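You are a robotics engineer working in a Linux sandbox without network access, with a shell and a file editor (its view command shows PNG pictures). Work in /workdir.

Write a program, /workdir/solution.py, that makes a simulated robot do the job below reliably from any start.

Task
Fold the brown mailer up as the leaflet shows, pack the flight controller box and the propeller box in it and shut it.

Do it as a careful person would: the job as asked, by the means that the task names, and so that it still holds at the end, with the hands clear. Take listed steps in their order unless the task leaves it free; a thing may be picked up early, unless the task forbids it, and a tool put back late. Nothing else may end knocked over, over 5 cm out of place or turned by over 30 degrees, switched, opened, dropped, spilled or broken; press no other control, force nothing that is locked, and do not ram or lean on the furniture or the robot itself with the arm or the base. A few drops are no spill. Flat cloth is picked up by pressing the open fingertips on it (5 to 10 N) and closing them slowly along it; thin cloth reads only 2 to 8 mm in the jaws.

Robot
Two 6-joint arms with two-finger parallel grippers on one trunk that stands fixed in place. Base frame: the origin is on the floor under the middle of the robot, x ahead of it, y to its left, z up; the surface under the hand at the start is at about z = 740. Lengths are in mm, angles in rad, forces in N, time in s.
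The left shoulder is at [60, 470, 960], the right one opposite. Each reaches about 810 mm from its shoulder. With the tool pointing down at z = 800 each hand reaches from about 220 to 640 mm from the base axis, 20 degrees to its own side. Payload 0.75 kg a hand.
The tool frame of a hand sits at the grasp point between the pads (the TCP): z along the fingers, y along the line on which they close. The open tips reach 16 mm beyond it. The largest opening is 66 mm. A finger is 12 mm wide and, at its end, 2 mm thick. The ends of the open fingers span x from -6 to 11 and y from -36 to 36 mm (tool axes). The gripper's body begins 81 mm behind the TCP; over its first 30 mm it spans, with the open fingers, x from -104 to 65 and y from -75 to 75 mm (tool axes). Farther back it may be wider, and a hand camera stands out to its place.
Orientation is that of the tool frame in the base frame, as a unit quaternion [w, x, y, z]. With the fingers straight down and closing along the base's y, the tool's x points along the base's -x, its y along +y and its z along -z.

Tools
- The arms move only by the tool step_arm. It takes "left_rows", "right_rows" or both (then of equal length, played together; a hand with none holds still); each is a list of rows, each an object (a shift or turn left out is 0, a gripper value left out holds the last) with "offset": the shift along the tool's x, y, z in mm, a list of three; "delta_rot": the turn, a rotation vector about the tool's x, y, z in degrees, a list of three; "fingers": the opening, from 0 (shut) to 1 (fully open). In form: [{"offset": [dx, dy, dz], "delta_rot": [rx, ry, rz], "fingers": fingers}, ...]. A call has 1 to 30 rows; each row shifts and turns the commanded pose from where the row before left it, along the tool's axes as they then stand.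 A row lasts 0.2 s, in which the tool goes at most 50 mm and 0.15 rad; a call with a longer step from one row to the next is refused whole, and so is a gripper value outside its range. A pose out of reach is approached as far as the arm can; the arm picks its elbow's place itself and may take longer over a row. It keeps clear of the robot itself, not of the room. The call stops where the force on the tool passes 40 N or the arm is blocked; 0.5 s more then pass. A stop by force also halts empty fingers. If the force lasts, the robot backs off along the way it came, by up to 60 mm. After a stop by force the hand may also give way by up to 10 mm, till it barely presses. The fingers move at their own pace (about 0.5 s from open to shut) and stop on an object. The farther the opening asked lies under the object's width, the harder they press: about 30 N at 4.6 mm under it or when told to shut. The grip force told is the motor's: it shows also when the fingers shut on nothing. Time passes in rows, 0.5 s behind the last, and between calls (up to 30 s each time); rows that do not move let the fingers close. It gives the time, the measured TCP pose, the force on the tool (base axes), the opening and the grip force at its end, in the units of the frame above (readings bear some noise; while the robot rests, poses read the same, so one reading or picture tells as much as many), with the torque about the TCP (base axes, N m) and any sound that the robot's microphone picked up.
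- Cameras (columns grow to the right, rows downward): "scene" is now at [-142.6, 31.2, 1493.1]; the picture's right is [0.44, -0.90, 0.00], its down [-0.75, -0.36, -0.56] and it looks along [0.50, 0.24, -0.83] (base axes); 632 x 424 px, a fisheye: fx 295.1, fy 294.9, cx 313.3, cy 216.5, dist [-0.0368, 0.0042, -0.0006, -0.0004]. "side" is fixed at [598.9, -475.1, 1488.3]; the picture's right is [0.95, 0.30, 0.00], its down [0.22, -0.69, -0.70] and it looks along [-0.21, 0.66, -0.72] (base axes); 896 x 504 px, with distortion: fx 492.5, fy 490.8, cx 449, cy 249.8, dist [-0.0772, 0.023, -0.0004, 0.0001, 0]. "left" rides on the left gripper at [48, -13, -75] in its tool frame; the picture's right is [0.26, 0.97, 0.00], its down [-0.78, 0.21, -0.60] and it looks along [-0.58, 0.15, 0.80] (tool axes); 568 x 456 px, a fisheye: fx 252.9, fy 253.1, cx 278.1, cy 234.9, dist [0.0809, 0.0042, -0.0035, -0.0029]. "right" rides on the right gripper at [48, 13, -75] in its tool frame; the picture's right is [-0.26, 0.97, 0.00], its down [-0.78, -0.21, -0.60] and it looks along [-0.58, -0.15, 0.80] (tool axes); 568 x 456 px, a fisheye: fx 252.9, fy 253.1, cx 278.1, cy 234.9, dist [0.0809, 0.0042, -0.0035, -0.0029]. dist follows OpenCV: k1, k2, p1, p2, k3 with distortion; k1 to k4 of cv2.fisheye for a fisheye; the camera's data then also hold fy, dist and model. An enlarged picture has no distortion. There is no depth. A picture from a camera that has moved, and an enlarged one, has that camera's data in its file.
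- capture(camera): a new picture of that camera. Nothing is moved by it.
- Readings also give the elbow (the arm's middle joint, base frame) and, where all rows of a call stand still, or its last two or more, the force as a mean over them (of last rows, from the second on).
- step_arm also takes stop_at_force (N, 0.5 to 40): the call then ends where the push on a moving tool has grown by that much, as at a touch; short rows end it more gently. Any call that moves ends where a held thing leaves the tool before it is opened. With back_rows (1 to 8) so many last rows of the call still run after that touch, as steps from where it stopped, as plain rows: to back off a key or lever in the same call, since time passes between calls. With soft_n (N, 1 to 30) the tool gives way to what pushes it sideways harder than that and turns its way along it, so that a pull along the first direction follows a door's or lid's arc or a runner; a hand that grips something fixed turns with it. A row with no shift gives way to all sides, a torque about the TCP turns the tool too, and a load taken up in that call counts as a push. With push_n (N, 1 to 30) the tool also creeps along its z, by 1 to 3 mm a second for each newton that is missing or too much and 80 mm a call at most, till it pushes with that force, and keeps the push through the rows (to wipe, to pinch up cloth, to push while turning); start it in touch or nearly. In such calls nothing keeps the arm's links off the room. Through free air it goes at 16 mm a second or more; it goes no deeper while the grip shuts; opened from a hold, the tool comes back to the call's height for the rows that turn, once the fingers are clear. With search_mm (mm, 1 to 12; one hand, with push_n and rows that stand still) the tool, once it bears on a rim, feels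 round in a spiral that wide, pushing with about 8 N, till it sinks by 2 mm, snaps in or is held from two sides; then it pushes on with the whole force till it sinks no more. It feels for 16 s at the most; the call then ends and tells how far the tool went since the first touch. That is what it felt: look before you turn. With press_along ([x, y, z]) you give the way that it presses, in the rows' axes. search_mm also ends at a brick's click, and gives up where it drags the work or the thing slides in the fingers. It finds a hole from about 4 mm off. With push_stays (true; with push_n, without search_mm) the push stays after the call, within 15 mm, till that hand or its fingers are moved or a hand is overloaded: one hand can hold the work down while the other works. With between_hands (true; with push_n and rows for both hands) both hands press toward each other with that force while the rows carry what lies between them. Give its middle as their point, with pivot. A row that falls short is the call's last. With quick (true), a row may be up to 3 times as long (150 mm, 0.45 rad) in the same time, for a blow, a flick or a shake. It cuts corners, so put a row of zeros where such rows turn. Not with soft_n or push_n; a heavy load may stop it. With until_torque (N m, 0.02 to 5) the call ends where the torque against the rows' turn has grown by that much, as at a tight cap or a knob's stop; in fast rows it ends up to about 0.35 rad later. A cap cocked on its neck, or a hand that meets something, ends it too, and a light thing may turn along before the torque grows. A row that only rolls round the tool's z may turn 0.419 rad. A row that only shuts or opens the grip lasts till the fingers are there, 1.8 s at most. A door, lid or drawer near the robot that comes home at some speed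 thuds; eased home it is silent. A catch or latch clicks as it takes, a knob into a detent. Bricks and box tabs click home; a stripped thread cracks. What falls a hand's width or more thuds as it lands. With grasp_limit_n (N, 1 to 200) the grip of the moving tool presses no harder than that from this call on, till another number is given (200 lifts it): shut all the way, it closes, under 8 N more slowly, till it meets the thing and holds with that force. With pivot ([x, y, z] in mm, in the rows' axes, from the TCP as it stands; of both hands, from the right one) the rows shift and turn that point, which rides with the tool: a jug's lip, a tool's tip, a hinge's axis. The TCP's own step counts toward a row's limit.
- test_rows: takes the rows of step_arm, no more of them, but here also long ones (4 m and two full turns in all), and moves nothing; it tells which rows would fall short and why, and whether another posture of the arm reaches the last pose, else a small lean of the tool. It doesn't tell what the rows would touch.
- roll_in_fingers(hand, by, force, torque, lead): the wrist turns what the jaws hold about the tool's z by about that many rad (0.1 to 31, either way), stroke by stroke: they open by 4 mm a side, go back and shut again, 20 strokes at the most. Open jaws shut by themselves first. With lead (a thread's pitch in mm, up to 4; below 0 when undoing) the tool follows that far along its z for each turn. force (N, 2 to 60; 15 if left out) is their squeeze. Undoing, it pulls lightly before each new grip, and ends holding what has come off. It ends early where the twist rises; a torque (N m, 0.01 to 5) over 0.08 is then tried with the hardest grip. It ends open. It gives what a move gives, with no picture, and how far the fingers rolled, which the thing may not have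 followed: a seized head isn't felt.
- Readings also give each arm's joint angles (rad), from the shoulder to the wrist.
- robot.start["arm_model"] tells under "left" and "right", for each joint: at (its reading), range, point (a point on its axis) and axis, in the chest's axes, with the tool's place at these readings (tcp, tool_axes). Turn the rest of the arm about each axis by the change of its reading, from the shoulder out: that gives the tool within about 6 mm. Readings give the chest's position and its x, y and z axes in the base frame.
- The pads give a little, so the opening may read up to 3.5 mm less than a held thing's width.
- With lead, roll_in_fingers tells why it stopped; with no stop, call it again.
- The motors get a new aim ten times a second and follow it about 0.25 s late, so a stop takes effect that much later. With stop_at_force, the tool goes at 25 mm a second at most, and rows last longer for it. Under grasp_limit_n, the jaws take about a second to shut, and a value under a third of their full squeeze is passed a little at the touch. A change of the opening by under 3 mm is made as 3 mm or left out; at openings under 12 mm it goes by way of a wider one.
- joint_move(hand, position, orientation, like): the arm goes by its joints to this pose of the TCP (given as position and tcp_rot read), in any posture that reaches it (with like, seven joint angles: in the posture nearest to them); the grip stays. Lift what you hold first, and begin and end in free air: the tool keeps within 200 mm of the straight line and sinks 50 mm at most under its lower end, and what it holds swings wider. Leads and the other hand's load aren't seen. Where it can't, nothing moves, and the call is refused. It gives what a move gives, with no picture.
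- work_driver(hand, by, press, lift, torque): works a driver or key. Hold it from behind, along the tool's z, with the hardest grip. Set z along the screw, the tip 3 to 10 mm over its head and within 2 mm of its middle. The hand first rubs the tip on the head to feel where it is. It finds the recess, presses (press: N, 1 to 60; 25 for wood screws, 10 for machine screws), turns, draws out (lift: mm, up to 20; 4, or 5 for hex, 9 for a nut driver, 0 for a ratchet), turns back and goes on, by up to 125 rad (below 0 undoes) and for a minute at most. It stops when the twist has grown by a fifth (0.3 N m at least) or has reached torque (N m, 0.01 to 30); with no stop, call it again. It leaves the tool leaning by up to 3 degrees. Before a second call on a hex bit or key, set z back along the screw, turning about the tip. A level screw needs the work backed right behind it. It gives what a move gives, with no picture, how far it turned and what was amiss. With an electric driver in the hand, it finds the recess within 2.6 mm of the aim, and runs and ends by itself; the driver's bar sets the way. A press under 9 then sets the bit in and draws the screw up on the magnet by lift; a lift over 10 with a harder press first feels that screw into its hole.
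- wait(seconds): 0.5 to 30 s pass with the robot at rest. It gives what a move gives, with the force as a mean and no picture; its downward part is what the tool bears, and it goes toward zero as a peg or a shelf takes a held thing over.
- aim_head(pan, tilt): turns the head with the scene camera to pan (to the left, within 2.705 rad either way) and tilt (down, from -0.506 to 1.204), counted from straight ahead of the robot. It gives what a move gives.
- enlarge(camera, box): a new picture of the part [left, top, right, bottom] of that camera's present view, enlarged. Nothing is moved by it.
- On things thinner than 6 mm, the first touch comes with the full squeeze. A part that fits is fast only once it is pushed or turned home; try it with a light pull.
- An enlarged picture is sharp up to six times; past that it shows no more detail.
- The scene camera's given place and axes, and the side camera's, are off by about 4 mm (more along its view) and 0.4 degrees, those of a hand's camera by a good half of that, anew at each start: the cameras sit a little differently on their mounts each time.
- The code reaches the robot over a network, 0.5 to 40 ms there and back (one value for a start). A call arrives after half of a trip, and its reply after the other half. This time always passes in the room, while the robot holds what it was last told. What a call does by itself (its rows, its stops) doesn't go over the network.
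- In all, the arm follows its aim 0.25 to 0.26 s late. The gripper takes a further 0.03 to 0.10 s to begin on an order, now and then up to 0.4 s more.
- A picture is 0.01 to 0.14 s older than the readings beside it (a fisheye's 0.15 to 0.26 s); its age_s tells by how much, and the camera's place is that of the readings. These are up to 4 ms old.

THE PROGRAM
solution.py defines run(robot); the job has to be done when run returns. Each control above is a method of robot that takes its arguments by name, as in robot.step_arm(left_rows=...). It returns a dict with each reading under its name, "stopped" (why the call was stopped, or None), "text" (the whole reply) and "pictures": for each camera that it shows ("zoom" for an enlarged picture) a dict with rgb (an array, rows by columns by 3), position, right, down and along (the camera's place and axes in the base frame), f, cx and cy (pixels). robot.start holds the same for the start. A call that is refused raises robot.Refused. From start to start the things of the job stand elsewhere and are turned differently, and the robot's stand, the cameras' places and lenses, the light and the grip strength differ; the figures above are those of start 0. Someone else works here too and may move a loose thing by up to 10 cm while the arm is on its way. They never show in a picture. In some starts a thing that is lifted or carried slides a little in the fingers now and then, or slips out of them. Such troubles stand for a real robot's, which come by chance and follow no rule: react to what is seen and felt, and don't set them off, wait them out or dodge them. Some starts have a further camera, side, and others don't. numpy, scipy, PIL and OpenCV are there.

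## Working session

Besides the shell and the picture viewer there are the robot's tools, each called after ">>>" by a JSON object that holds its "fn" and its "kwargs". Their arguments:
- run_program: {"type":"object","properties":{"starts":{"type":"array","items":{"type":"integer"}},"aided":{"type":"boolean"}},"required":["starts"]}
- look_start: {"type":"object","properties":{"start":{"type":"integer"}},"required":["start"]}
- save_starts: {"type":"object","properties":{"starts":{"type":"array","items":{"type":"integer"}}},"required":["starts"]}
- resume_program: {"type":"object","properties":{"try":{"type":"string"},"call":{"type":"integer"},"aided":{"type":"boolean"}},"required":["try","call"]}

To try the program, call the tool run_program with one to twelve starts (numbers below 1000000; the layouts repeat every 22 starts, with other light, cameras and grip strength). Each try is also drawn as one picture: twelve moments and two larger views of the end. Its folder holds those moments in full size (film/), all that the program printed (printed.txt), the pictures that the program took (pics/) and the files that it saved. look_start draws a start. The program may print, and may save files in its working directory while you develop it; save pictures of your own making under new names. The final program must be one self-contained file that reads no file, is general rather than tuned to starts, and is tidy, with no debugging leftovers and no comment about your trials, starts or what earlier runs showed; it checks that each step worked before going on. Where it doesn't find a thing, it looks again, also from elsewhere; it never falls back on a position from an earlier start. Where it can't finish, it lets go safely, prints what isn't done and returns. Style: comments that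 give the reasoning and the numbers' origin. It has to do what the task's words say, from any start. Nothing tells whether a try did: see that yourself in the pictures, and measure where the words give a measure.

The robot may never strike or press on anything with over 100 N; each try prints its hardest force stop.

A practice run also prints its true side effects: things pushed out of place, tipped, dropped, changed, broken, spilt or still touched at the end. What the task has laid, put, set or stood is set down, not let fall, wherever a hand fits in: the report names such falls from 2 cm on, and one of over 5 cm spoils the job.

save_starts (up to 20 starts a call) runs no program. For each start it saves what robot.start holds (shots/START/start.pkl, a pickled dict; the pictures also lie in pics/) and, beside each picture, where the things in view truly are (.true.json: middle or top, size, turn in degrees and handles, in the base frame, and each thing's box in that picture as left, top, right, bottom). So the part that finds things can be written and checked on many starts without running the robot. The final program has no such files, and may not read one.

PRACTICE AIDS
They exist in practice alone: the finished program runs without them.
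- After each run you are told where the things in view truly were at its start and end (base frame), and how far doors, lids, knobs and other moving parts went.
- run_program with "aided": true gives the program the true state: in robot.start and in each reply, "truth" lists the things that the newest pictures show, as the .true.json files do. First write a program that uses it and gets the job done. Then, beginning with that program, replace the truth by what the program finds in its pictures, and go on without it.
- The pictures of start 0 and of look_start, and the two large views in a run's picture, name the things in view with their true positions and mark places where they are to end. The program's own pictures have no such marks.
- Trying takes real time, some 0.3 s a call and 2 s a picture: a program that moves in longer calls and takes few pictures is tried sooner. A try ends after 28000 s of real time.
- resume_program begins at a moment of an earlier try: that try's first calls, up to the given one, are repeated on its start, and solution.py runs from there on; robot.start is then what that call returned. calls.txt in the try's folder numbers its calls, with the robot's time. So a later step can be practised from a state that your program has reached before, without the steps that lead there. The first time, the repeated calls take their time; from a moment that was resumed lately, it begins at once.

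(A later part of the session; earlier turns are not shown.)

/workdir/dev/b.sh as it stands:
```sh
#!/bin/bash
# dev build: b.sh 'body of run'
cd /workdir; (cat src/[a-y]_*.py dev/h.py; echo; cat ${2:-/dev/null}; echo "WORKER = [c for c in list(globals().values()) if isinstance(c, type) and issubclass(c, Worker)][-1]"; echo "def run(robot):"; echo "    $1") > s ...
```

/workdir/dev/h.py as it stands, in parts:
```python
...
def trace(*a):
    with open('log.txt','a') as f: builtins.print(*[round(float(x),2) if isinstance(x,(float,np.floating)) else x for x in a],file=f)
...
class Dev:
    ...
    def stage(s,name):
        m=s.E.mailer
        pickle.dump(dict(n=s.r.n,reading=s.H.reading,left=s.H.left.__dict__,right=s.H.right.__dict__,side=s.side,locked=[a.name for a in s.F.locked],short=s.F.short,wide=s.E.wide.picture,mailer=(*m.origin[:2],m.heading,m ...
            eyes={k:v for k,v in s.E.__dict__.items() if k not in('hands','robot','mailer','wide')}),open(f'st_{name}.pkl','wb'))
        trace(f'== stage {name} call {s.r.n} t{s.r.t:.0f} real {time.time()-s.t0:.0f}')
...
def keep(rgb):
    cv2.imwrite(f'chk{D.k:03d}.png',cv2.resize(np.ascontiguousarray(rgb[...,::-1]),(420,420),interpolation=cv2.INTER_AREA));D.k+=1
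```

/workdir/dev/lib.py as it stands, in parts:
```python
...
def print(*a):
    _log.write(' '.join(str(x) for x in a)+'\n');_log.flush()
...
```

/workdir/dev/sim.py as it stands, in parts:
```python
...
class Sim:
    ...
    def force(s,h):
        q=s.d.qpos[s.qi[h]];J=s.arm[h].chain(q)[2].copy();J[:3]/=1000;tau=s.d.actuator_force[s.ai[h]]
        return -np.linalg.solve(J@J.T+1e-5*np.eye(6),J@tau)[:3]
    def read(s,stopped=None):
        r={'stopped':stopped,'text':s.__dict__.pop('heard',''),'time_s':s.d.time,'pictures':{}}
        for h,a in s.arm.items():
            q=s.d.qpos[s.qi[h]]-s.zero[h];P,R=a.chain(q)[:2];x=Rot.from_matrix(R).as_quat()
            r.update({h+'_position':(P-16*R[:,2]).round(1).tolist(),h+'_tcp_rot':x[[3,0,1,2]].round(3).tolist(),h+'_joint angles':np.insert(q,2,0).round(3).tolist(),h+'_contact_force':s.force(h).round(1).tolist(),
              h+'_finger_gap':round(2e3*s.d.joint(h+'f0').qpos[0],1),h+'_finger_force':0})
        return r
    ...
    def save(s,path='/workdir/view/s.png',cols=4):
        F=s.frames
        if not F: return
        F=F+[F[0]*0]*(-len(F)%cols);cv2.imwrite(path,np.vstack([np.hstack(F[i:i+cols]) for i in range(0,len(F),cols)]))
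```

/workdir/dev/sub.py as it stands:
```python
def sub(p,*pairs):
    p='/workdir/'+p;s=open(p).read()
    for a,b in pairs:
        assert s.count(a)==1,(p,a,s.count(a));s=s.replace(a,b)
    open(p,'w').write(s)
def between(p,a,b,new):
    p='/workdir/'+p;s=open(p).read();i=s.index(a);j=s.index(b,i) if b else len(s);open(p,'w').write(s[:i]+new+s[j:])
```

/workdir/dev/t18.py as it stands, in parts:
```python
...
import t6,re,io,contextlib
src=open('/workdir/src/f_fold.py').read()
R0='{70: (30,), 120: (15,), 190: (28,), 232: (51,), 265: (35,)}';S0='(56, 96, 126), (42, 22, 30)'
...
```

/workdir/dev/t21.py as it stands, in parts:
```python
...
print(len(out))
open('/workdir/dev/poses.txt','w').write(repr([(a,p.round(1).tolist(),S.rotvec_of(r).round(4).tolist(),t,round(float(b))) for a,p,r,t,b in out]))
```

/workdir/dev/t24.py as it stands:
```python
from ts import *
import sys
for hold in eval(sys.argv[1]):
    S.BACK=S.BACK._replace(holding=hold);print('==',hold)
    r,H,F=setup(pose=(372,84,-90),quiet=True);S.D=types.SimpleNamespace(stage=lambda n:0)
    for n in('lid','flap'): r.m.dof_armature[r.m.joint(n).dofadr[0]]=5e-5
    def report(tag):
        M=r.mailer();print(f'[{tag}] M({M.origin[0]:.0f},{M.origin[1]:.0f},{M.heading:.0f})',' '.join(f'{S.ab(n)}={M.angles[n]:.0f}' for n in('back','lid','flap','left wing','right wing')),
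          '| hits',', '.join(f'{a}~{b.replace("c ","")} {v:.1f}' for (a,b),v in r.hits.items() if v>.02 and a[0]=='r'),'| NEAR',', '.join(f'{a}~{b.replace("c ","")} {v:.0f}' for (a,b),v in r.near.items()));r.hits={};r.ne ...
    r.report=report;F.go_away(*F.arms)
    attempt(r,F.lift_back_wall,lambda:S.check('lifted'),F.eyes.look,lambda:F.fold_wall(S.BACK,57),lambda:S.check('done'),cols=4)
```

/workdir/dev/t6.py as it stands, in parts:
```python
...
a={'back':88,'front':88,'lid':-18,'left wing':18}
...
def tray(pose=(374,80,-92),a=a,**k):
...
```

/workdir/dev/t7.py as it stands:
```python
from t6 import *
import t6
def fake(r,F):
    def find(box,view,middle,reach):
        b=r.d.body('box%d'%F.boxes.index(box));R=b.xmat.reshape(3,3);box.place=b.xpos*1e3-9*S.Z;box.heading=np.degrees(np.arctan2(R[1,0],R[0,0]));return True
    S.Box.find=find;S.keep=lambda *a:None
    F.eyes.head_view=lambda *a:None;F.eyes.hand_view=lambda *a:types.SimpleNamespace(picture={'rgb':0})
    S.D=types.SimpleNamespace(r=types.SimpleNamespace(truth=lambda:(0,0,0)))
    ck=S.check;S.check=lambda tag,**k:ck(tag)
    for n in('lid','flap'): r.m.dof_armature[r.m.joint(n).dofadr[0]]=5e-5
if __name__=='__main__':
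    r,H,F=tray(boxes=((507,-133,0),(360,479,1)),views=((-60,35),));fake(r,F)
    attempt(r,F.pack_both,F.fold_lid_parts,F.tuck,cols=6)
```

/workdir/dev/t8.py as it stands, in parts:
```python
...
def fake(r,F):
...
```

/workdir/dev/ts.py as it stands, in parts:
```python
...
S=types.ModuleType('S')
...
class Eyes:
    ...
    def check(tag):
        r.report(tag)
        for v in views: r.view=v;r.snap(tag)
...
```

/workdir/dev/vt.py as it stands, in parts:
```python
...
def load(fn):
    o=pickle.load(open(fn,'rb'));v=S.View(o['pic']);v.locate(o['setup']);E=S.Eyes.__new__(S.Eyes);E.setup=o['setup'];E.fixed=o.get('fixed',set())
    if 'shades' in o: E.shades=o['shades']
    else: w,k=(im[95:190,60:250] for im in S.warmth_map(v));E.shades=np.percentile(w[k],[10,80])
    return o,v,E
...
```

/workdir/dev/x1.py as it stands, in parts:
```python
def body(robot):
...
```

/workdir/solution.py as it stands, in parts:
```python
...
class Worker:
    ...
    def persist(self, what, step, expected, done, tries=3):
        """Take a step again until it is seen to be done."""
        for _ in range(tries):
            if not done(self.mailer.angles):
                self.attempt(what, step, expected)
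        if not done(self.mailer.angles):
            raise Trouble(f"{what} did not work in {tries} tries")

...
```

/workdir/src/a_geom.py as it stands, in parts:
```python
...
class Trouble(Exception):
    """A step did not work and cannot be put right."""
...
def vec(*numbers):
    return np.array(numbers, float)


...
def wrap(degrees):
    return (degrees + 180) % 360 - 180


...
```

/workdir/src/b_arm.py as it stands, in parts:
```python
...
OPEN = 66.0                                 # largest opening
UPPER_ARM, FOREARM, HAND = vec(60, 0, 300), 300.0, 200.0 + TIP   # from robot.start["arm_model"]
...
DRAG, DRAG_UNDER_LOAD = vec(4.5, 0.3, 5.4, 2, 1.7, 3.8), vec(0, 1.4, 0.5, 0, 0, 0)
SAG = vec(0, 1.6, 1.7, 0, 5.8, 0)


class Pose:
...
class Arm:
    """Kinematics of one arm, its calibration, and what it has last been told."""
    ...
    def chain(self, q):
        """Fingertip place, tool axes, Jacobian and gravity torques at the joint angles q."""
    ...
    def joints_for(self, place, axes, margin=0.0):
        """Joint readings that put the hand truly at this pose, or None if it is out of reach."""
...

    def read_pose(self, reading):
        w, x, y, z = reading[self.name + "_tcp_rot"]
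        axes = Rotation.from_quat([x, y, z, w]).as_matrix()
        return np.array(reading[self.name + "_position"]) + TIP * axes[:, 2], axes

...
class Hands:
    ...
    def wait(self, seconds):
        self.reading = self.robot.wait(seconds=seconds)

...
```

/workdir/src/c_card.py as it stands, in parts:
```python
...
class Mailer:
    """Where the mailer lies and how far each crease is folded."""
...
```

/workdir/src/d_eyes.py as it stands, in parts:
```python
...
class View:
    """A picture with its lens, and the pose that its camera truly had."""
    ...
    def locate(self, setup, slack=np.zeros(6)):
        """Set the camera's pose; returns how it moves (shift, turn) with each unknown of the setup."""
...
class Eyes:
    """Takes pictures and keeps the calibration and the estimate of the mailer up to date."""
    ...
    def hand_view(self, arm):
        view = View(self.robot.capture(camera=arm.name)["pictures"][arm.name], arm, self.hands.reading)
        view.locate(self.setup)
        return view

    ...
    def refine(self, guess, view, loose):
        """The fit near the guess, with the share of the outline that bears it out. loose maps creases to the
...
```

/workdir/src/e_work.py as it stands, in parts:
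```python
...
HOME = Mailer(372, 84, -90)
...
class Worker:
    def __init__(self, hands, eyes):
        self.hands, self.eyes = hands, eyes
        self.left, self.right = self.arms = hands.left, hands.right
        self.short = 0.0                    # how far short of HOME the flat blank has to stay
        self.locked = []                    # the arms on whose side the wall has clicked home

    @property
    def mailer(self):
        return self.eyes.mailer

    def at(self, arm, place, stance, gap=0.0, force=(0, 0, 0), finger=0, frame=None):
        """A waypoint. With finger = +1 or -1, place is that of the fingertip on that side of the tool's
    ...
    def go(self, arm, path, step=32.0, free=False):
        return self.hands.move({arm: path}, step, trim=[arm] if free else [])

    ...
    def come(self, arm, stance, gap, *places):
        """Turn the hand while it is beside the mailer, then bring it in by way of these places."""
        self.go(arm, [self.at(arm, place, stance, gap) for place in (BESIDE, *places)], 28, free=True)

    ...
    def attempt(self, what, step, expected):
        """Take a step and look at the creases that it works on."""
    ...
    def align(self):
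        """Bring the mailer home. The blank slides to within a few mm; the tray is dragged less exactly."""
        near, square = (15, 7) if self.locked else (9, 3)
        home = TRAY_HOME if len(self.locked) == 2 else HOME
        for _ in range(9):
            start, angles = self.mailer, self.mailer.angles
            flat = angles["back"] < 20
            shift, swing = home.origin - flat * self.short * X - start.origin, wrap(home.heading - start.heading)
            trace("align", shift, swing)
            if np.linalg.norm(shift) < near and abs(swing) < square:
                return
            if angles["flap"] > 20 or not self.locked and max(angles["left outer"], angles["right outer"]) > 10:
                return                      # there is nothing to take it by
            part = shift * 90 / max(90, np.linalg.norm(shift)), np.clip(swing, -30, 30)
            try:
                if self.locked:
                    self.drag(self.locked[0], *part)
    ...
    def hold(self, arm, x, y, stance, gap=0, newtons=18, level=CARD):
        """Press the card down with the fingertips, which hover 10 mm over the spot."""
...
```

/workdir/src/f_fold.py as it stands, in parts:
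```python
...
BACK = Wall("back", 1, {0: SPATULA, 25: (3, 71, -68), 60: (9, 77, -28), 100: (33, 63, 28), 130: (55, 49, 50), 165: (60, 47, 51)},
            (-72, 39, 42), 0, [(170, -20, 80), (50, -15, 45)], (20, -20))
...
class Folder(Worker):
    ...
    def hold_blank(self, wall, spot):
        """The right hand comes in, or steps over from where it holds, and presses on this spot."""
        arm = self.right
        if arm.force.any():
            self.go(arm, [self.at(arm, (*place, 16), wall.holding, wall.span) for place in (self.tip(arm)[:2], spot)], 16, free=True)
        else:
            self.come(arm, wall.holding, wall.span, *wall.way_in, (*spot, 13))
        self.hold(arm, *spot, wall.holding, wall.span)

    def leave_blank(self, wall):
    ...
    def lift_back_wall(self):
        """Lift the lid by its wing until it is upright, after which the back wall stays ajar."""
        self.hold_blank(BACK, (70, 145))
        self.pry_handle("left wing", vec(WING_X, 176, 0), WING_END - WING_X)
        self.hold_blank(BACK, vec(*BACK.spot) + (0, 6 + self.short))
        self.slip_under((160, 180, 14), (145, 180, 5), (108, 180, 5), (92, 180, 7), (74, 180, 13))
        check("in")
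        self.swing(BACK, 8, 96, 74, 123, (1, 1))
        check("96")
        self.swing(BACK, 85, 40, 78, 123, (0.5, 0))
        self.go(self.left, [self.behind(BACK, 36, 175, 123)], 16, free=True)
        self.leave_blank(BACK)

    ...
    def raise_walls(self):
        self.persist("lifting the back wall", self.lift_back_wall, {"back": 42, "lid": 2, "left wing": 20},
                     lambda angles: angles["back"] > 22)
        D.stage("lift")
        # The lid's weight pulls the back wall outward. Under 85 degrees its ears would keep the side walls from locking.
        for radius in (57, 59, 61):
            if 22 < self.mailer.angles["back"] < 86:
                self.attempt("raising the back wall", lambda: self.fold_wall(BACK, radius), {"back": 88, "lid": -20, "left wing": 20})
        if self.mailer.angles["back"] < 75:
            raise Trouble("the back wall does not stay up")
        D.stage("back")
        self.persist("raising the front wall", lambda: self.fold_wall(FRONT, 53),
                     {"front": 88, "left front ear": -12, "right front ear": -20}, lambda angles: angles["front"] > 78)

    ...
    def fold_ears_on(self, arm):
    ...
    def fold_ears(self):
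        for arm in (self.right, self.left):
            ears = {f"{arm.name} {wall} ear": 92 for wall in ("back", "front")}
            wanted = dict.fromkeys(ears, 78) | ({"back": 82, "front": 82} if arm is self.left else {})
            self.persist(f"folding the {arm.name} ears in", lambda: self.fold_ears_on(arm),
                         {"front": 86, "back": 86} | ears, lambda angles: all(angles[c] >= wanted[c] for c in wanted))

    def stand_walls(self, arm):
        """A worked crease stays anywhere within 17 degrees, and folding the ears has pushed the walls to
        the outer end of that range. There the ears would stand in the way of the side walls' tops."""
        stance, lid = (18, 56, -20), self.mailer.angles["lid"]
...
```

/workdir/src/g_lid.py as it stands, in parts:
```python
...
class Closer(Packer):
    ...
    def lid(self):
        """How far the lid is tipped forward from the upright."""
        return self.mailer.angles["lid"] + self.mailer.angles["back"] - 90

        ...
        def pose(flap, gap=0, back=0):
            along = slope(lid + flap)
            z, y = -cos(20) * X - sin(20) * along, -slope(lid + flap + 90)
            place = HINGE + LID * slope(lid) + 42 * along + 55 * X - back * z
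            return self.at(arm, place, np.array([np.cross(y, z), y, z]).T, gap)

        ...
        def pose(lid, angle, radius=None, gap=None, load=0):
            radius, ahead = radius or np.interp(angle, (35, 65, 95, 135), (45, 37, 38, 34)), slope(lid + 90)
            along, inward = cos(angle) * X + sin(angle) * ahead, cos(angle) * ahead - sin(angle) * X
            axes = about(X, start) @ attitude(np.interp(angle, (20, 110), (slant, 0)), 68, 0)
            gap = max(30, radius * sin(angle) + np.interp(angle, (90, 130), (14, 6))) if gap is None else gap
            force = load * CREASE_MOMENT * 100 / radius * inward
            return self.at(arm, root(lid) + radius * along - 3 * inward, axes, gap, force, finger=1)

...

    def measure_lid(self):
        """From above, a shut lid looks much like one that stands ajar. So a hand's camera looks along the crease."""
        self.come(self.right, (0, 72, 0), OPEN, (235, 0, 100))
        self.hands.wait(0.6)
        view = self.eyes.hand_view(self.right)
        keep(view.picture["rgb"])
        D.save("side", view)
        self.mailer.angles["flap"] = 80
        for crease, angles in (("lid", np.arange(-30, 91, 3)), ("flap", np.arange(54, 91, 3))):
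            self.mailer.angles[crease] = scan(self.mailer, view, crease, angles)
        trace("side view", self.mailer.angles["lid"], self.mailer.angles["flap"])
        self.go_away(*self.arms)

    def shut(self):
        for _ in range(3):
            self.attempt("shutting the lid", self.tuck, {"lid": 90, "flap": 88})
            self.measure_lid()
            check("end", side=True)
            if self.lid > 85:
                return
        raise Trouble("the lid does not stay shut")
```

```bash
cd /workdir && cat > /tmp/e.py <<'E'
import sys;sys.path.insert(0,'/workdir/dev')
from sub import sub,between
s=open('/workdir/src/g_lid.py').read()
i=s.index('    def measure_lid(self):')
s=s[:i]+'''    def measure_lid(self):
        """From above, a lid that leans back seems up to 9 degrees more upright, and a shut one looks much like
        one that stands ajar. So a hand's camera looks along the crease. Returns whether it saw the lid."""
        self.come(self.right, (0, 72, 0), OPEN, (235, 0, 100))
        self.hands.wait(0.6)
        view, angles = self.eyes.hand_view(self.right), self.mailer.angles
        keep(view.picture["rgb"])
        D.save("side", view)
        flap_slope, angles["flap"] = angles["lid"] + angles["flap"], 75     # that slope shows well from above
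        seen, share = self.eyes.refine(self.mailer, view, {"lid": np.arange(-42, 91, 3), "flap": np.arange(54, 91, 3)})
        trace("side view", share, seen.angles["lid"], seen.angles["flap"], "head", angles["lid"], flap_slope)
        angles["lid"] = min(90, (seen.angles if share > 0.35 else angles)["lid"])
        angles["flap"] = np.clip(flap_slope - angles["lid"], 62, 80)
        return share > 0.35

    def shut(self):
        self.align()
        self.measure_lid()
        check("before", side=True)
        for _ in range(3):
            self.attempt("shutting the lid", self.tuck, {"lid": 90, "flap": 88})
            if self.measure_lid() and self.lid > 85:
                check("end", side=True)
                return
        raise Trouble("the lid does not stay shut")
'''
open('/workdir/src/g_lid.py','w').write(s)
sub('src/b_arm.py',
('''SAG = vec(0, 1.6, 1.7, 0, 5.8, 0)
''','''SAG = vec(0, 1.6, 1.7, 0, 5.8, 0)
WRIST_X = 226                               # the robot stops a wrist short of its trunk at about x = 218
'''),
('''    def read_pose(self, reading):
''','''    def crowding(self, pose):
        """By how much the wrist is too near the trunk at this pose. The robot judges that by its readings."""
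        q = self.joints_for(pose.place, pose.axes)
        tip, axes = self.chain(q)[:2] if q is not None else (pose.place, pose.axes)
        return max(0.0, WRIST_X - (tip - HAND * axes[:, 2])[0])

    def read_pose(self, reading):
'''))
sub('src/e_work.py',
('''        self.short = 0.0                    # how far short of HOME the flat blank has to stay
''','''        self.short = 0.0                    # how far short of HOME the flat blank has to stay
        self.ahead = 0.0                    # how far beyond HOME the present step needs the mailer
'''),
('''            shift, swing = home.origin - flat * self.short * X - start.origin, wrap(home.heading - start.heading)
''','''            shift = home.origin + (-self.short if flat else self.ahead) * X - start.origin
            swing = wrap(home.heading - start.heading)
'''))
sub('src/f_fold.py',
('''        arm = self.right
        if arm.force.any():
            self.go(arm, [self.at(arm, (*place, 16), wall.holding, wall.span) for place in (self.tip(arm)[:2], spot)], 16, free=True)
        else:
            self.come(arm, wall.holding, wall.span, *wall.way_in, (*spot, 13))
        self.hold(arm, *spot, wall.holding, wall.span)
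''','''        arm, (azimuth, lean, spin) = self.right, wall.holding
        stance = azimuth, lean - arm.crowding(self.at(arm, (*spot, 0), wall.holding)) / 2.8, spin    # 2.8 mm a degree
        if arm.force.any():
            self.go(arm, [self.at(arm, (*place, 16), stance, wall.span) for place in (self.tip(arm)[:2], spot)], 16, free=True)
        else:
            self.come(arm, stance, wall.span, *wall.way_in, (*spot, 13))
        self.hold(arm, *spot, stance, wall.span)
'''),
('vec(*BACK.spot) + (0, 6 + self.short)','vec(*BACK.spot) + (0, 14 + self.short)'),
('''        # The lid's weight pulls the back wall outward.''','''        self.ahead = min(22, self.right.crowding(self.at(self.right, (*BACK.spot, 0), BACK.holding, frame=HOME)))
        trace("ahead", self.ahead)
        # The lid's weight pulls the back wall outward.'''),
('''        D.stage("back")
''','''        self.ahead = 0.0
        D.stage("back")
'''))
E
python3 /tmp/e.py; cat src/f_pack.py; cat src/d_find.py
```

```text
GRIP_HEIGHT = 6.0                           # fingertips above a box's underside
LOW, HIGH = 38, 88                          # fingertips while a box passes over the table, and over the tray's wall
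PACKING_LEAN = 14                           # toward the front, which keeps the hand's camera off the lid
# The hand as blocks (corner, opposite corner) in tool axes from the fingertips: rail, motor and two cameras.
BULK = np.array([[(-24, -76, -115), (14, 76, -90)], [(-42, -30, -230), (30, 30, -115)],
                 [(-118, -21, -156), (-40, 21, -112)], [(36, -27, -112), (65, 27, -85)]], float)
TRUNK_X = 200                               # the robot keeps a low hand at least this far ahead of its middle


class Packer(Folder):
    """Moves the two boxes: out of the blank's way at first, and into the tray later."""

    def __init__(self, hands, eyes):
        super().__init__(hands, eyes)
        # Parked (x, y, heading), a box is clear of the blank at HOME and of the hands that fold it. The
        # berths in the tray leave room for a finger between the boxes and for the wings beside them.
        self.boxes = {self.right: Box("flight controller box", 68, 52, 2, (567, -125, 0), (28, 2)),
                      self.left: Box("propeller box", 92, 40, 1, (400, 505, 56), (33, 3))}

    def in_tray(self, place):
        return self.mailer.angles["left outer"] > 45 and np.all(np.abs(self.mailer.local(place)[:2]) < (SIDE_X, WALL_Y))

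    def holds(self, arm):
        """The pads give, so the opening reads a little less than the box's width."""
        return abs(self.hands.gap(arm) - self.boxes[arm].size[1] + 1) < 3.5 and self.hands.grip(arm) > 4

    def glance(self, arm, place, reach):
        """Look for this hand's box near a place with the hand's own camera."""
        self.hands.wait(0.6)
        view = self.eyes.hand_view(arm)
        keep(view.picture["rgb"])
        return self.boxes[arm].find(view, place, (reach, reach))

    def seek(self, arm):
        """Find this hand's box: with the head camera on its half of the table, else with the hand's."""
        box, middle = self.boxes[arm], HOME.origin + vec(70, -220 * arm.side, 0)
        self.go_away(*self.arms)
        if box.find(self.eyes.head_view(middle, 340), middle, (220, 310)):
            return
        for place, below in (((170, -40, 190), (20, 0, 0)), ((250, 100, 150), (250, 130, 0)), ((380, 0, 150), (380, 20, 0))):
            self.go(arm, [self.at(arm, place, (-60, PACKING_LEAN, 120), OPEN, frame=HOME)], free=True)
            if self.glance(arm, self.at(arm, below, (0, 0, 0), frame=HOME).place, 170):
                return self.go_away(arm)
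        raise Trouble(f"the {box.name} is not seen")

    def room_for(self, arm, place, axes, gap):
        """Whether the hand can come straight down on this place without touching the card or the robot."""
        card = np.vstack([RIMS[name][0] @ rotation.T + shift for name, (rotation, shift) in self.mailer.panel_frames().items()])
        card = card[card[:, 2] > TABLE + 8]
        fingers = [[(-7 - d / 2.7, -gap / 2 - 3 - d / 2.4, -d), (6 + d / 3.7, gap / 2 + 3 + d / 2.4, 10 - d)] for d in range(10, 70, 10)]
        blocks = np.vstack([BULK + np.array([[-4], [4]]), fingers])
        for height in range(0, 120, 10):
            seen = ((card - place - height * Z) @ axes)[:, None]
            if arm.joints_for(place + height * Z, axes, 0.05) is None or np.any(np.all((seen > blocks[:, 0]) & (seen < blocks[:, 1]), axis=2)):
                return False
        return place[0] + np.minimum(BULK[:, 0] * axes[0], BULK[:, 1] * axes[0]).sum(axis=1).min() > TRUNK_X - 15

    def pick(self, arm, leans):
        """Take the box by its long sides. The hand leans along it, so that the pads lie flat. Returns the lean."""
        box = self.boxes[arm]
        inside = self.in_tray(box.place)
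        gap = box.size[1] + 12 if inside else OPEN

        def pose(height, gap=gap):
            return Pose(vec(*box.place[:2], TABLE + CARD * inside + height), attitude(end + 180, lean, end), gap)

        for _ in range(4):                  # until the box lies still under the hand
            ways = [(lean, end) for lean in leans for end in box.heading + vec(0, 180)
                    if self.room_for(arm, box.place + GRIP_HEIGHT * Z, attitude(end + 180, lean, end), gap)]
            if not ways:
                raise Snag(f"there is no room to grasp the {box.name}")
            lean, end = max(ways, key=lambda way: (way[0] == ways[0][0], cos(way[1] - box.parking[2])))
            place = box.place
            if inside:
                self.come(arm, (-90, PACKING_LEAN, 90), gap, (170, -15, 115))
            self.go(arm, [pose(115), pose(80)], free=True)
            if not self.glance(arm, place, 40):
                self.draw_back()
                self.seek(arm)
            elif np.linalg.norm(box.place - place) < 12 and abs(sin(box.heading - end)) < 0.2:
                end += wrap(2 * (box.heading - end)) / 2
                break
        else:
            raise Snag(f"the {box.name} is not where it was seen")
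        self.go(arm, [pose(80), pose(28)], 16, free=True)
        self.hands.move({arm: [pose(GRIP_HEIGHT)]}, 7)
        trace("pick", self.hands.where(arm)[0] - box.place, lean, end)
        if self.hands.where(arm)[0][2] > pose(GRIP_HEIGHT + 7).place[2]:
            raise Snag(f"a finger has come down on top of the {box.name}")
        self.hands.move({arm: [pose(GRIP_HEIGHT, 0)] * 6}, grasp_limit_n=20)
        self.carry(arm, [pose(HIGH if inside else LOW, 0)], 10)
        return lean

    def carry(self, arm, path, step):
        if self.holds(arm):
            self.hands.move({arm: path}, step, trim=[arm], again=0)
        trace("carry", self.hands.gap(arm), self.hands.grip(arm))
        if not self.holds(arm):
            raise Snag(f"the {self.boxes[arm].name} is not in the fingers")

    def set_down(self, arm, place, axes):
        """Lower the box until it bears on this place, let go of it and lift the hand."""
        gap = self.boxes[arm].size[1] + 8
        self.carry(arm, [Pose(place + (GRIP_HEIGHT + 18) * Z, axes, 0)], 10)
        self.go(arm, [Pose(place + GRIP_HEIGHT * Z, axes, 0, -2 * Z)], 4)
        trace("down", self.hands.where(arm)[0] - place, self.hands.gap(arm))
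        if self.hands.where(arm)[0][2] > place[2] + GRIP_HEIGHT + 12:
            raise Snag(f"the {self.boxes[arm].name} does not go down")
        self.hands.move({arm: [Pose(place + GRIP_HEIGHT * Z, axes, gap)] * 4}, grasp_limit_n=200)
        self.go(arm, [Pose(place + height * Z, axes, gap) for height in (30, 85)], 10, free=True)

    def take_to_parking(self, arm, lean):
        x, y, heading = self.boxes[arm].parking
        card = np.vstack(list(self.mailer.corners().values()))
        spots = [vec(x, y - arm.side * out, TABLE) for out in range(0, 30, 5)]
        place = next((spot for spot in spots if np.linalg.norm(card - spot, axis=1).min() > 50), spots[-1])
        axes = attitude(heading + 180, abs(lean), heading + 180 * (lean < 0))
        if self.tip(arm)[2] > LOW + 20:
            self.carry(arm, [self.at(arm, spot, self.stance_now(arm)) for spot in ((170, -10, HIGH), (235, 0, LOW))], 16)
        if self.mailer.angles["back"] > 20 and self.tip(arm)[0] < 230:      # round the standing lid's wing
            self.carry(arm, [self.at(arm, (240, self.tip(arm)[1], LOW), self.stance_now(arm))], 16)
        self.carry(arm, [Pose(place + LOW * Z, axes, 0)], 20)
        self.set_down(arm, place, axes)

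    def parked(self, arm):
        box = self.boxes[arm]
        return np.linalg.norm(box.place[:2] - box.parking[:2]) < 30 and abs(sin(box.heading - box.parking[2])) < 0.3

    def stowed(self, arm):
        """Whether the box lies in the tray where it is clear of the wing and the flap."""
        box, turned = self.boxes[arm], self.boxes[arm].heading - self.mailer.heading - 90
        x, y, _ = self.mailer.local(box.place) * vec(arm.side, 1, 1)
        return abs(x - box.berth[0]) < 12 and abs(sin(turned)) < 0.22 and -52 < y - box.size[0] / 2 < 59 - box.size[0]

    def take_to_tray(self, arm):
        box, stance = self.boxes[arm], (-90, PACKING_LEAN, 90)
        x, y = box.berth
        if self.tip(arm)[2] < LOW + 20:
            self.carry(arm, [self.at(arm, place, stance) for place in (
                (240, max(60, self.tip(arm)[1] - 80), LOW), (222, 30, LOW), (170, -10, LOW + 10), (155, -10, HIGH))], 20)
        self.carry(arm, [self.at(arm, place, stance) for place in ((x, -8, HIGH), (x, y, HIGH))], 20)
        # The box may have slid along between the fingers, and the long one has only 7 mm to spare at each end.
        self.hands.wait(0.6)
        middle = self.hands.where(arm)[0] - GRIP_HEIGHT * Z
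        share, place, _ = box.match(self.eyes.hand_view(arm), middle, vec(16, 16), 1, self.mailer.heading + vec(-90, 90))
        trace("in hand", share, self.mailer.axes.T @ (place - middle))
        y -= (place - middle) @ self.mailer.axes[:, 1] * (share > 0.5)
        berth = self.at(arm, (x, y, CARD), stance)
        self.carry(arm, [self.at(arm, (x, y, HIGH), stance)], 10)
        self.set_down(arm, berth.place, berth.axes)
        seen = self.glance(arm, berth.place, 30)
        trace("in tray", self.mailer.local(box.place), box.heading - self.mailer.heading)
        self.leave(arm, (x, -10, 95), (170, -15, 100))
        return seen and self.stowed(arm)

    def move_box(self, arm, into_tray=False):
        """Bring this hand's box to its parking place, or by way of that into the tray."""
        box, lean = self.boxes[arm], PACKING_LEAN
        for attempt in range(7):
            trace("--", box.name, into_tray, attempt)
            self.seek(arm)
            if self.parked(arm) and not into_tray:
                return
            try:
                self.look()
                if into_tray:
                    self.align()
                straight = into_tray and (self.parked(arm) or self.in_tray(box.place) and attempt % 2)
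                lean = self.pick(arm, (PACKING_LEAN,) if straight else (PACKING_LEAN, -14, 25, -25, 35))
                if not straight:
                    self.take_to_parking(arm, lean)
                elif self.take_to_tray(arm):
                    return
            except Snag as snag:
                print(f"moving the {box.name}: {snag}")
                trace("SNAG", snag)
                check("snag")
                self.put_back(arm, lean)
                self.draw_back()
        raise Trouble(f"the {box.name} could not be moved")

    def put_back(self, arm, lean):
        """A box that is still in the fingers after a snag is set down at its parking place."""
        for _ in range(3):
            if self.holds(arm):
                here, axes = self.hands.where(arm)
                try:
                    self.carry(arm, [Pose(vec(*here[:2], TABLE + (HIGH if self.tip(arm)[0] < 150 else LOW)), axes, 0)], 10)
                    self.take_to_parking(arm, lean)
                except Snag as snag:
                    print(f"putting the {self.boxes[arm].name} back: {snag}")

    def make_room(self):
        """The flight controller box lies where the blank has to go, the other where the left hand has to."""
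        self.move_box(self.right)
        self.look()
        self.align()
        for arm in self.arms:
            self.move_box(arm)

    def pack_both(self):
        for arm in self.boxes:
            self.move_box(arm, into_tray=True)


class Box:
    """One of the things to pack. It is all of one colour, but for a white strip along its top."""

    def __init__(self, name, length, width, channel, parking, berth):
        self.name, self.size, self.channel = name, vec(length, width, 18), channel
        self.parking, self.berth = parking, berth
        self.place, self.heading = None, 0.0    # the middle of its underside, and where its length points

    def faces(self, place, heading, eye, strip):
        """The faces that are seen from the eye, less this share of the top, as corners in the base frame."""
        ring = np.array([(-1, -1, 0), (1, -1, 0), (1, 1, 0), (-1, 1, 0)]) / 2
        faces = [np.maximum(ring, (-1, strip - 0.5, 0)) + Z]
        faces += [np.array([a, b, b + Z, a + Z]) for a, b in zip(ring, np.roll(ring, -1, axis=0))]
        faces = [place + face * self.size @ about(Z, heading).T for face in faces]
        return [f for f in faces if np.cross(f[1] - f[0], f[2] - f[1]) @ (eye - f[0]) > 0]

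    def match(self, view, middle, reach, step, headings):
        """The pose within `reach` of `middle` that best covers what has the box's colour, with the share
        of the box that is seen there. Colour in a band around it counts against it, and a light strip for
        it. What the robot hides, or the card from the head camera, is left out."""
        half = int(75 / step)
        corner = middle + vec(*(-reach - half * step), self.size[2])
        colours = view.from_above(corner, 2 * (reach + half * step) + step, step)
        own, others = colours[..., self.channel], np.delete(colours, self.channel, axis=2).mean(axis=2)
        tinted = ((own - others) / (own + others + 20) > 0.17).astype(np.uint8)
        tinted = cv2.morphologyEx(tinted, cv2.MORPH_CLOSE, np.ones((int(11 / step) | 1,) * 2))    # the lettering
        hidden = (colours.max(axis=2) < 50) | (view.arm is None) & (colours[..., 0] > 1.6 * colours[..., 2])
        hidden = hidden.astype(np.uint8)
        for patch in cv2.findContours(tinted, cv2.RETR_EXTERNAL, cv2.CHAIN_APPROX_SIMPLE)[0]:
            cv2.fillConvexPoly(hidden, cv2.convexHull(patch), 1)        # glare bites pieces out of a patch
        cover, light = np.where(tinted, 1, hidden - 1.0), np.log(colours.min(axis=2) + 40)

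        def silhouette(heading, strip):
            shape = np.zeros((2 * half + 1,) * 2, np.uint8)
            for face in self.faces(middle, heading, view.place, strip):
                rays = face - view.place
                cells = (view.place + rays * (corner[2] - view.place[2]) / rays[:, 2:] - middle) / step + half
                cv2.fillConvexPoly(shape, np.round(16 * cells[:, 1::-1]).astype(np.int32), 1, shift=4)
            return shape

        def under(image, pattern):
            return cv2.matchTemplate(image.astype(np.float32), pattern.astype(np.float32), cv2.TM_CCORR)

        best = (-np.inf, 0, middle, 0)
        for heading in headings:
            whole, coloured = silhouette(heading, 0), silhouette(heading, 0.31)
            around, strip = cv2.dilate(whole, np.ones((int(24 / step) | 1,) * 2)), whole - coloured
            lighter = under(light, strip / strip.sum() - (around - whole) / (around - whole).sum())
            for shape, bonus in ((coloured, 0.3 * np.minimum(lighter, 0.6)), (whole, 0)):   # or lying on its face
                share = (under(cover, shape) - under(tinted, around - shape)) / shape.sum()
                cell = np.unravel_index(np.argmax(share + bonus), share.shape)
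                if (share + bonus)[cell] > best[0]:
                    best = (share + bonus)[cell], share[cell], middle + vec(*(step * np.array(cell) - reach), 0), heading
        return best[1:]

    def find(self, view, middle, reach):
        """Look for the box in a view, first roughly and then finely. Returns whether it was seen."""
        _, place, _ = self.match(view, middle, vec(*reach), 4, range(0, 360, 15))
        _, place, heading = self.match(view, place, vec(24, 24), 2, range(0, 360, 6))
        share, place, heading = self.match(view, place, vec(5, 5), 1, heading + np.arange(-6, 7))
        trace("box", self.name[:4], share, place, heading)
        if share > 0.5:
            self.place, self.heading = place, heading
        return share > 0.5
```

```bash
cd /workdir && cat > /tmp/e.py <<'E'
import sys;sys.path.insert(0,'/workdir/dev')
from sub import sub,between
sub('src/f_fold.py',
('''            wanted = dict.fromkeys(ears, 78) | ({"back": 82, "front": 82} if arm is self.left else {})
            self.persist(f"folding the {arm.name} ears in", lambda: self.fold_ears_on(arm),
                         {"front": 86, "back": 86} | ears, lambda angles: all(angles[c] >= wanted[c] for c in wanted))
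''','''            self.persist(f"folding the {arm.name} ears in", lambda: self.fold_ears_on(arm),
                         {"front": 86, "back": 86} | ears, lambda angles: all(angles[ear] >= 78 for ear in ears))
        for _ in range(2):
            if min(self.mailer.angles["front"], self.mailer.angles["back"]) < 82:
                self.attempt("standing the walls up", lambda: self.fold_ears_on(self.left), {"front": 86, "back": 86})
'''))
E
python3 /tmp/e.py; cd dev; python3 t24.py "[(-72,39,42)]" 2>&1 | cut -c1-200; cd ..; dev/b.sh "Dev(robot,3300).do('survey','make_room','raise_walls','fold_ears','roll_sides','pack_both','fold_lid_parts','shut')"; python3 -m pyflakes solution.py 2>/dev/null | head
```

```text
== (-72, 39, 42)
[in] M(372,84,-90) back=4 lid=3 flap=-0 LW=25 RW=-0 | hits right f~lid 16.2, right f~base 17.8 | NEAR 
[96] M(372,84,-90) back=93 lid=4 flap=0 LW=14 RW=0 | hits right f~base 16.7 | NEAR 
[lifted] M(372,84,-90) back=44 lid=-0 flap=-0 LW=14 RW=-0 | hits right f~base 16.3 | NEAR 
[behind] M(372,84,-90) back=44 lid=-0 flap=-0 LW=14 RW=-0 | hits right f~base 15.3 | NEAR right d405~plate 0, left rail~left wing 9
[110] M(372,84,-90) back=108 lid=-3 flap=0 LW=14 RW=0 | hits right f~base 14.5 | NEAR left rail~left wing 0, right d405~plate 0
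[158] M(372,84,-90) back=139 lid=-28 flap=0 LW=14 RW=0 | hits right f~base 15.6, right rail~lid 4.3 | NEAR right d405~plate 0, right rail~lid -0, right rail~flap 0
[done] M(372,84,-90) back=83 lid=-8 flap=-0 LW=14 RW=-0 | hits right f~base 13.7, right rail~lid 3.4 | NEAR right rail~lid -0, right rail~flap 5, right d405~plate 0, left rail~left wing 6
real 11.0 calls 34
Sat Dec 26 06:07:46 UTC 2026
```

```bash
cd /workdir/dev && cat > t27.py <<'E'
from t8 import *
import t6,pickle
o=pickle.load(open(sorted(glob.glob('/workdir/runs/050_start14/side*.pkl'))[0],'rb'));v=S.View.__new__(S.View);a=S.Arm.__new__(S.Arm);a.name,a.side,a.shoulder='right',1,S.vec(60,-470,960)
v.picture,v.arm,v.q,v.read_tool=o['pic'],a,o['q'],o['read_tool'];v.rgb=S.gaussian_filter(o['pic']['rgb'].astype(np.float32),(.7,.7,0));v.warmth=v.rgb[...,0]-v.rgb[...,2];v.light=v.rgb.mean(2);v.columns=slice(12,24);v.locate(o['setup'])
E=S.Eyes.__new__(S.Eyes);E.setup,E.shades,E.fixed=o['setup'],o['shades'],o['fixed']
r,H,F=tray(pose=(373,68,-90),a=t6.a|{'lid':-22,'flap':69,'left wing':98,'right wing':98},quiet=True,boxes=((372,38,0),(372,99,0)));fake(r,F)
for i in(0,1): r.d.qpos[r.m.jnt_qposadr[r.m.body(f'box{i}').jntadr[0]]+2]+=.003
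F.locked=list(F.arms);F.eyes.hand_view=lambda a:v;F.eyes.refine=lambda m,view,loose:E.refine(S.Mailer(*o['est']),view,loose) if r.mailer().angles['lid']<0 else (r.mailer(),.6)
S.trace=lambda *a:print('  ',*a)
F.come(F.left,S.IN_TRAY,0);attempt(r,F.shut,F.draw_back)
E
python3 t27.py 2>&1 | cut -c1-220
```

```text
Traceback (most recent call last):
  File "/workdir/dev/ts.py", line 24, in attempt
    for s in steps: s()
                    ~^^
  File "/workdir/src/g_lid.py", line 175, in shut
    raise Trouble("the lid does not stay shut")
S.Trouble: the lid does not stay shut
   [click left ]
   [click right ]
   align [0. 0. 0.] 0.0
   side view 0.5848375451263538 -21.39714793376417 78.38214862021535 head -22.337999400440406 46.96734187609502
[before] t16 M(373,68,-90) tilt0 lid=-22 flap=69 LW=98 RW=98 | hits  | NEAR 
   -- shutting the lid
   align [0. 0. 0.] 0.0
[over] t28 M(373,68,-90) tilt0 lid=-20 flap=69 LW=98 RW=98 | hits left f~lid 1.0 | NEAR 
[45] t34 M(373,68,-90) tilt0 lid=51 flap=105 LW=98 RW=98 | hits left f~lid 1.2, left f~flap 6.5 | NEAR 
[70] t37 M(373,68,-90) tilt0 lid=77 flap=103 LW=98 RW=98 | hits left f~lid 0.3, left f~flap 3.2 | NEAR 
[opened] t48 M(373,68,-90) tilt0 lid=78 flap=97 LW=98 RW=98 | hits left f~flap 3.8, left f~lid 1.8, right f~lid 2.5, left f~front 11.9 | NEAR 
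   side view 0.6 80.228224089747 95.62071269258193 head 80.27048132304634 175.86859796916042
   -- shutting the lid
   align [0. 0. 0.] 0.0
[opened] t78 M(373,68,-90) tilt0 lid=85 flap=93 LW=98 RW=98 | hits right f~lid 6.2 | NEAR 
   side view 0.6 81.1997085492069 95.08559085689436 head 81.24196627285924 176.3035741329632
   -- shutting the lid
   align [0. 0. 0.] 0.0
[opened] t107 M(373,68,-90) tilt0 lid=86 flap=92 LW=98 RW=98 | hits right f~lid 6.6 | NEAR 
   side view 0.6 81.17274180291803 95.10082248255377 head 81.21473053617969 176.29176134783177
[ERR] t131 M(373,68,-90) tilt0 lid=81 flap=95 LW=98 RW=98 | hits right f~lid 6.6 | NEAR 
real 9.1 calls 43
```

>>> {"fn": "run_program", "kwargs": {"starts": [6,11,17,10,23,41,33,36,38,42,47,56], "aided": true}}

```text
start 6: the program ran to its end; ended at 999 s after 472 calls; force stops 0; side effects: none; picture: runs/054_start6/film.png
truly, at the start (base frame, mm): brown mailer middle [368.0, 106.0, 741.0], turned -114.0 degrees; flight controller box middle [422.0, -150.0, 749.0], turned 59.0 degrees; brown mailer inside top [371.0, 104.0, 743.0], turned -114.0 degrees; propeller box middle [417.0, 437.0, 749.0], turned -55.0 degrees; brown mailer right wall top middle [303.0, -41.0, 742.0], turned to -0.0 degrees (shut 90.0, open 0.0); brown mailer right outer wall middle [317.0, -9.0, 742.0], turned to -0.0 degrees (shut 90.0, open 0.0); brown mailer right inner wall middle [289.0, -72.0, 742.0], turned to -0.0 degrees (shut 90.0, open 0.0); brown mailer right front ear middle [242.0, 35.0, 742.0], turned to -0.0 degrees (shut 90.0, open 0.0); brown mailer right back ear middle [400.0, -35.0, 741.0], turned to 0.0 degrees (shut 90.0, open 0.0); brown mailer front wall middle [287.0, 141.0, 742.0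], turned to 0.0 degrees (shut 90.0, open 0.0); brown mailer back wall middle [448.0, 70.0, 741.0], turned to 0.0 degrees (shut 90.0, open 0.0); brown mailer right lid wing middle [485.0, -61.0, 742.0], turned to 0.0 degrees (shut 90.0, open 0.0); small blue pack middle [248.0, -243.0, 749.0], turned -88.0 degrees; small white pack middle [328.0, -243.0, 749.0], turned -86.0 degrees; brown mailer lid middle [527.0, 35.0, 742.0], turned to 0.0 degrees (shut 90.0, open 0.0); brown mailer left front ear middle [335.0, 246.0, 742.0], turned to -0.0 degrees (shut 90.0, open 0.0)
truly, at the end (base frame, mm): brown mailer middle [368.0, 58.0, 741.0], turned -95.0 degrees; flight controller box middle [365.0, 28.0, 752.0], turned -5.0 degrees; brown mailer inside top [372.0, 57.0, 743.0], turned -95.0 degrees; propeller box middle [371.0, 95.0, 752.0], turned 176.0 degrees; small white pack middle [328.0, -243.0, 749.0], turned -86.0 degrees; small blue pack middle [328.0, -295.0, 749.0], turned -92.0 degrees; small blue pack middle [248.0, -243.0, 749.0], turned -88.0 degrees; brown mailer right wall top middle [361.0, -32.0, 805.0], turned to 81.9 degrees (shut 90.0, open 0.0); brown mailer left wall top middle [375.0, 147.0, 805.0], turned to 81.6 degrees (shut 90.0, open 0.0); brown mailer right outer wall middle [361.0, -36.0, 773.0], turned to 89.6 degrees (shut 90.0, open 0.0); small red pack middle [248.0, -295.0, 749.0], turned -87.0 degrees; brown mailer right inner wall middle [361.0, -29.0, 774.0], turned to 97.4 degrees (shut 90.0, open 0.0); brown mailer right front ear middle [329.0, -30.0, 772.0], turned to 89.5 degrees (shut 90.0, open 0.0); brown mailer right back ear middle [392.0, -35.0, 771.0], turned to 89.5 degrees (shut 90.0, open 0.0); pack caddy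 middle [451.0, -295.0, 745.0], turned -90.0 degrees; brown mailer right lid wing middle [363.0, -22.0, 779.0], turned to 95.3 degrees (shut 90.0, open 0.0)
truly, parts that move: brown mailer right wall top turns from 90 (shut) to 0 (open) degrees: -0 at the start, -0.6 to 97.9 on the way, 81.9 at the end; brown mailer right outer wall turns from 90 (shut) to 0 (open) degrees: -0 at the start, -0.1 to 90.5 on the way, 89.6 at the end; brown mailer right inner wall turns from 90 (shut) to 0 (open) degrees: -0 at the start, -0.6 to 107.1 on the way, 97.4 at the end; brown mailer right front ear turns from 90 (shut) to 0 (open) degrees: -0 at the start, -40 to 172 on the way, 89.5 at the end; brown mailer right back ear turns from 90 (shut) to 0 (open) degrees: 0 at the start, -75 to 172 on the way, 89.5 at the end; brown mailer front wall turns from 90 (shut) to 0 (open) degrees: 0 at the start, 0 to 149.9 on the way, 89.2 at the end; brown mailer back wall turns from 90 (shut) to 0 (open) degrees: 0 at the start, -0.1 to 160 on the way, 91.2 at the end; brown mailer right lid wing turns from 90 (shut) to 0 (open) degrees: 0 at the start, 0 to 172 on the way, 95.3 at the end

start 11: the program ran to its end; ended at 1020 s after 482 calls; force stops 0; side effects: none; picture: runs/054_start11/film.png
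truly, at the start (base frame, mm): brown mailer middle [361.0, 127.0, 741.0], turned -120.0 degrees; flight controller box middle [368.0, -125.0, 749.0], turned 122.0 degrees; brown mailer inside top [365.0, 125.0, 743.0], turned -120.0 degrees; propeller box middle [300.0, 499.0, 749.0], turned 129.0 degrees; brown mailer right wall top middle [281.0, -11.0, 741.0], turned to 0.0 degrees (shut 90.0, open 0.0); brown mailer right outer wall middle [298.0, 19.0, 741.0], turned to -0.0 degrees (shut 90.0, open 0.0); brown mailer right inner wall middle [263.0, -41.0, 741.0], turned to 0.0 degrees (shut 90.0, open 0.0); brown mailer right front ear middle [229.0, 71.0, 741.0], turned to -0.0 degrees (shut 90.0, open 0.0); brown mailer right back ear middle [378.0, -16.0, 741.0], turned to 0.0 degrees (shut 90.0, open 0.0); brown mailer front wall middle [286.0, 171.0, 741.0], turned to 0.0 degrees (shut 90.0, open 0.0); brown mailer back wall middle [437.0, 82.0, 741.0], turned to -0.0 degrees (shut 90.0, open 0.0); brown mailer right lid wing middle [459.0, -53.0, 741.0], turned to 0.0 degrees (shut 90.0, open 0.0); brown mailer lid middle [512.0, 38.0, 741.0], turned to -0.0 degrees (shut 90.0, open 0.0); small blue pack middle [298.0, -243.0, 749.0], turned -88.0 degrees; small white pack middle [378.0, -243.0, 749.0], turned -86.0 degrees; brown mailer left inner wall middle [460.0, 294.0, 741.0], turned to 0.0 degrees (shut 90.0, open 0.0)
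truly, at the end (base frame, mm): brown mailer middle [375.0, 66.0, 741.0], turned -95.0 degrees; flight controller box middle [370.0, 36.0, 752.0], turned 175.0 degrees; brown mailer inside top [379.0, 66.0, 743.0], turned -95.0 degrees; propeller box middle [381.0, 104.0, 752.0], turned -6.0 degrees; small white pack middle [378.0, -243.0, 749.0], turned -86.0 degrees; small blue pack middle [298.0, -243.0, 749.0], turned -88.0 degrees; small blue pack middle [378.0, -295.0, 749.0], turned -92.0 degrees; small red pack middle [298.0, -295.0, 749.0], turned -87.0 degrees; brown mailer left wall top middle [383.0, 156.0, 805.0], turned to 79.4 degrees (shut 90.0, open 0.0); brown mailer right wall top middle [367.0, -24.0, 805.0], turned to 81.1 degrees (shut 90.0, open 0.0); brown mailer right outer wall middle [366.0, -27.0, 773.0], turned to 89.6 degrees (shut 90.0, open 0.0); brown mailer left outer wall middle [383.0, 159.0, 773.0], turned to 89.7 degrees (shut 90.0, open 0.0); brown mailer right inner wall middle [367.0, -20.0, 775.0], turned to 98.2 degrees (shut 90.0, open 0.0); brown mailer left inner wall middle [383.0, 152.0, 775.0], turned to 99.8 degrees (shut 90.0, open 0.0); brown mailer right back ear middle [397.0, -26.0, 771.0], turned to 89.5 degrees (shut 90.0, open 0.0); brown mailer right lid wing middle [368.0, -13.0, 779.0], turned to 95.2 degrees (shut 90.0, open 0.0)
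truly, parts that move: brown mailer right wall top turns from 90 (shut) to 0 (open) degrees: 0 at the start, 0 to 98.9 on the way, 81.1 at the end; brown mailer right outer wall turns from 90 (shut) to 0 (open) degrees: -0 at the start, -0.1 to 90.5 on the way, 89.6 at the end; brown mailer right inner wall turns from 90 (shut) to 0 (open) degrees: 0 at the start, -0.1 to 100.5 on the way, 98.2 at the end; brown mailer right front ear turns from 90 (shut) to 0 (open) degrees: -0 at the start, -37.7 to 172 on the way, 89.5 at the end; brown mailer right back ear turns from 90 (shut) to 0 (open) degrees: 0 at the start, -74.2 to 172 on the way, 89.5 at the end; brown mailer front wall turns from 90 (shut) to 0 (open) degrees: 0 at the start, 0 to 149.3 on the way, 89.2 at the end; brown mailer back wall turns from 90 (shut) to 0 (open) degrees: -0 at the start, -0.1 to 159.8 on the way, 91.2 at the end; brown mailer right lid wing turns from 90 (shut) to 0 (open) degrees: 0 at the start, 0 to 172 on the way, 95.2 at the end

start 17: the program ran to its end; ended at 1048 s after 503 calls; force stops 0; side effects: none; picture: runs/054_start17/film.png
truly, at the start (base frame, mm): brown mailer middle [360.0, 110.0, 741.0], turned -112.0 degrees; flight controller box middle [398.0, -146.0, 749.0], turned 117.0 degrees; brown mailer inside top [363.0, 109.0, 743.0], turned -112.0 degrees; propeller box middle [283.0, 364.0, 749.0], turned -66.0 degrees; brown mailer right wall top middle [300.0, -38.0, 741.0], turned to 0.0 degrees (shut 90.0, open 0.0); brown mailer right outer wall middle [313.0, -6.0, 741.0], turned to -0.0 degrees (shut 90.0, open 0.0); brown mailer right inner wall middle [287.0, -70.0, 741.0], turned to 0.0 degrees (shut 90.0, open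 0.0); brown mailer right front ear middle [236.0, 36.0, 741.0], turned to -0.0 degrees (shut 90.0, open 0.0); brown mailer right back ear middle [397.0, -29.0, 741.0], turned to 0.0 degrees (shut 90.0, open 0.0); brown mailer left inner wall middle [432.0, 290.0, 741.0], turned to 0.0 degrees (shut 90.0, open 0.0); brown mailer left wall top middle [419.0, 259.0, 741.0], turned to 0.0 degrees (shut 90.0, open 0.0); brown mailer left outer wall middle [406.0, 226.0, 741.0], turned to -0.0 degrees (shut 90.0, open 0.0); brown mailer front wall middle [278.0, 143.0, 741.0], turned to 0.0 degrees (shut 90.0, open 0.0); brown mailer back wall middle [441.0, 77.0, 741.0], turned to -0.0 degrees (shut 90.0, open 0.0); brown mailer left front ear middle [322.0, 249.0, 741.0], turned to -0.0 degrees (shut 90.0, open 0.0); brown mailer left back ear middle [483.0, 185.0, 741.0], turned to 0.0 degrees (shut 90.0, open 0.0)
truly, at the end (base frame, mm): brown mailer middle [376.0, 66.0, 741.0], turned -93.0 degrees; flight controller box middle [375.0, 39.0, 752.0], turned 178.0 degrees; brown mailer inside top [380.0, 66.0, 743.0], turned -93.0 degrees; propeller box middle [379.0, 103.0, 752.0], turned 176.0 degrees; small white pack middle [378.0, -243.0, 749.0], turned -86.0 degrees; small blue pack middle [298.0, -243.0, 749.0], turned -88.0 degrees; small blue pack middle [378.0, -295.0, 749.0], turned -92.0 degrees; brown mailer right wall top middle [372.0, -24.0, 805.0], turned to 81.7 degrees (shut 90.0, open 0.0); small red pack middle [298.0, -295.0, 749.0], turned -87.0 degrees; brown mailer left wall top middle [381.0, 156.0, 805.0], turned to 80.7 degrees (shut 90.0, open 0.0); brown mailer right outer wall middle [371.0, -27.0, 773.0], turned to 89.6 degrees (shut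 90.0, open 0.0); brown mailer right inner wall middle [372.0, -20.0, 774.0], turned to 97.5 degrees (shut 90.0, open 0.0); brown mailer right back ear middle [402.0, -26.0, 771.0], turned to 89.5 degrees (shut 90.0, open 0.0); brown mailer left outer wall middle [381.0, 159.0, 773.0], turned to 89.6 degrees (shut 90.0, open 0.0); brown mailer right lid wing middle [373.0, -14.0, 779.0], turned to 94.7 degrees (shut 90.0, open 0.0); brown mailer left inner wall middle [381.0, 152.0, 775.0], turned to 98.6 degrees (shut 90.0, open 0.0)
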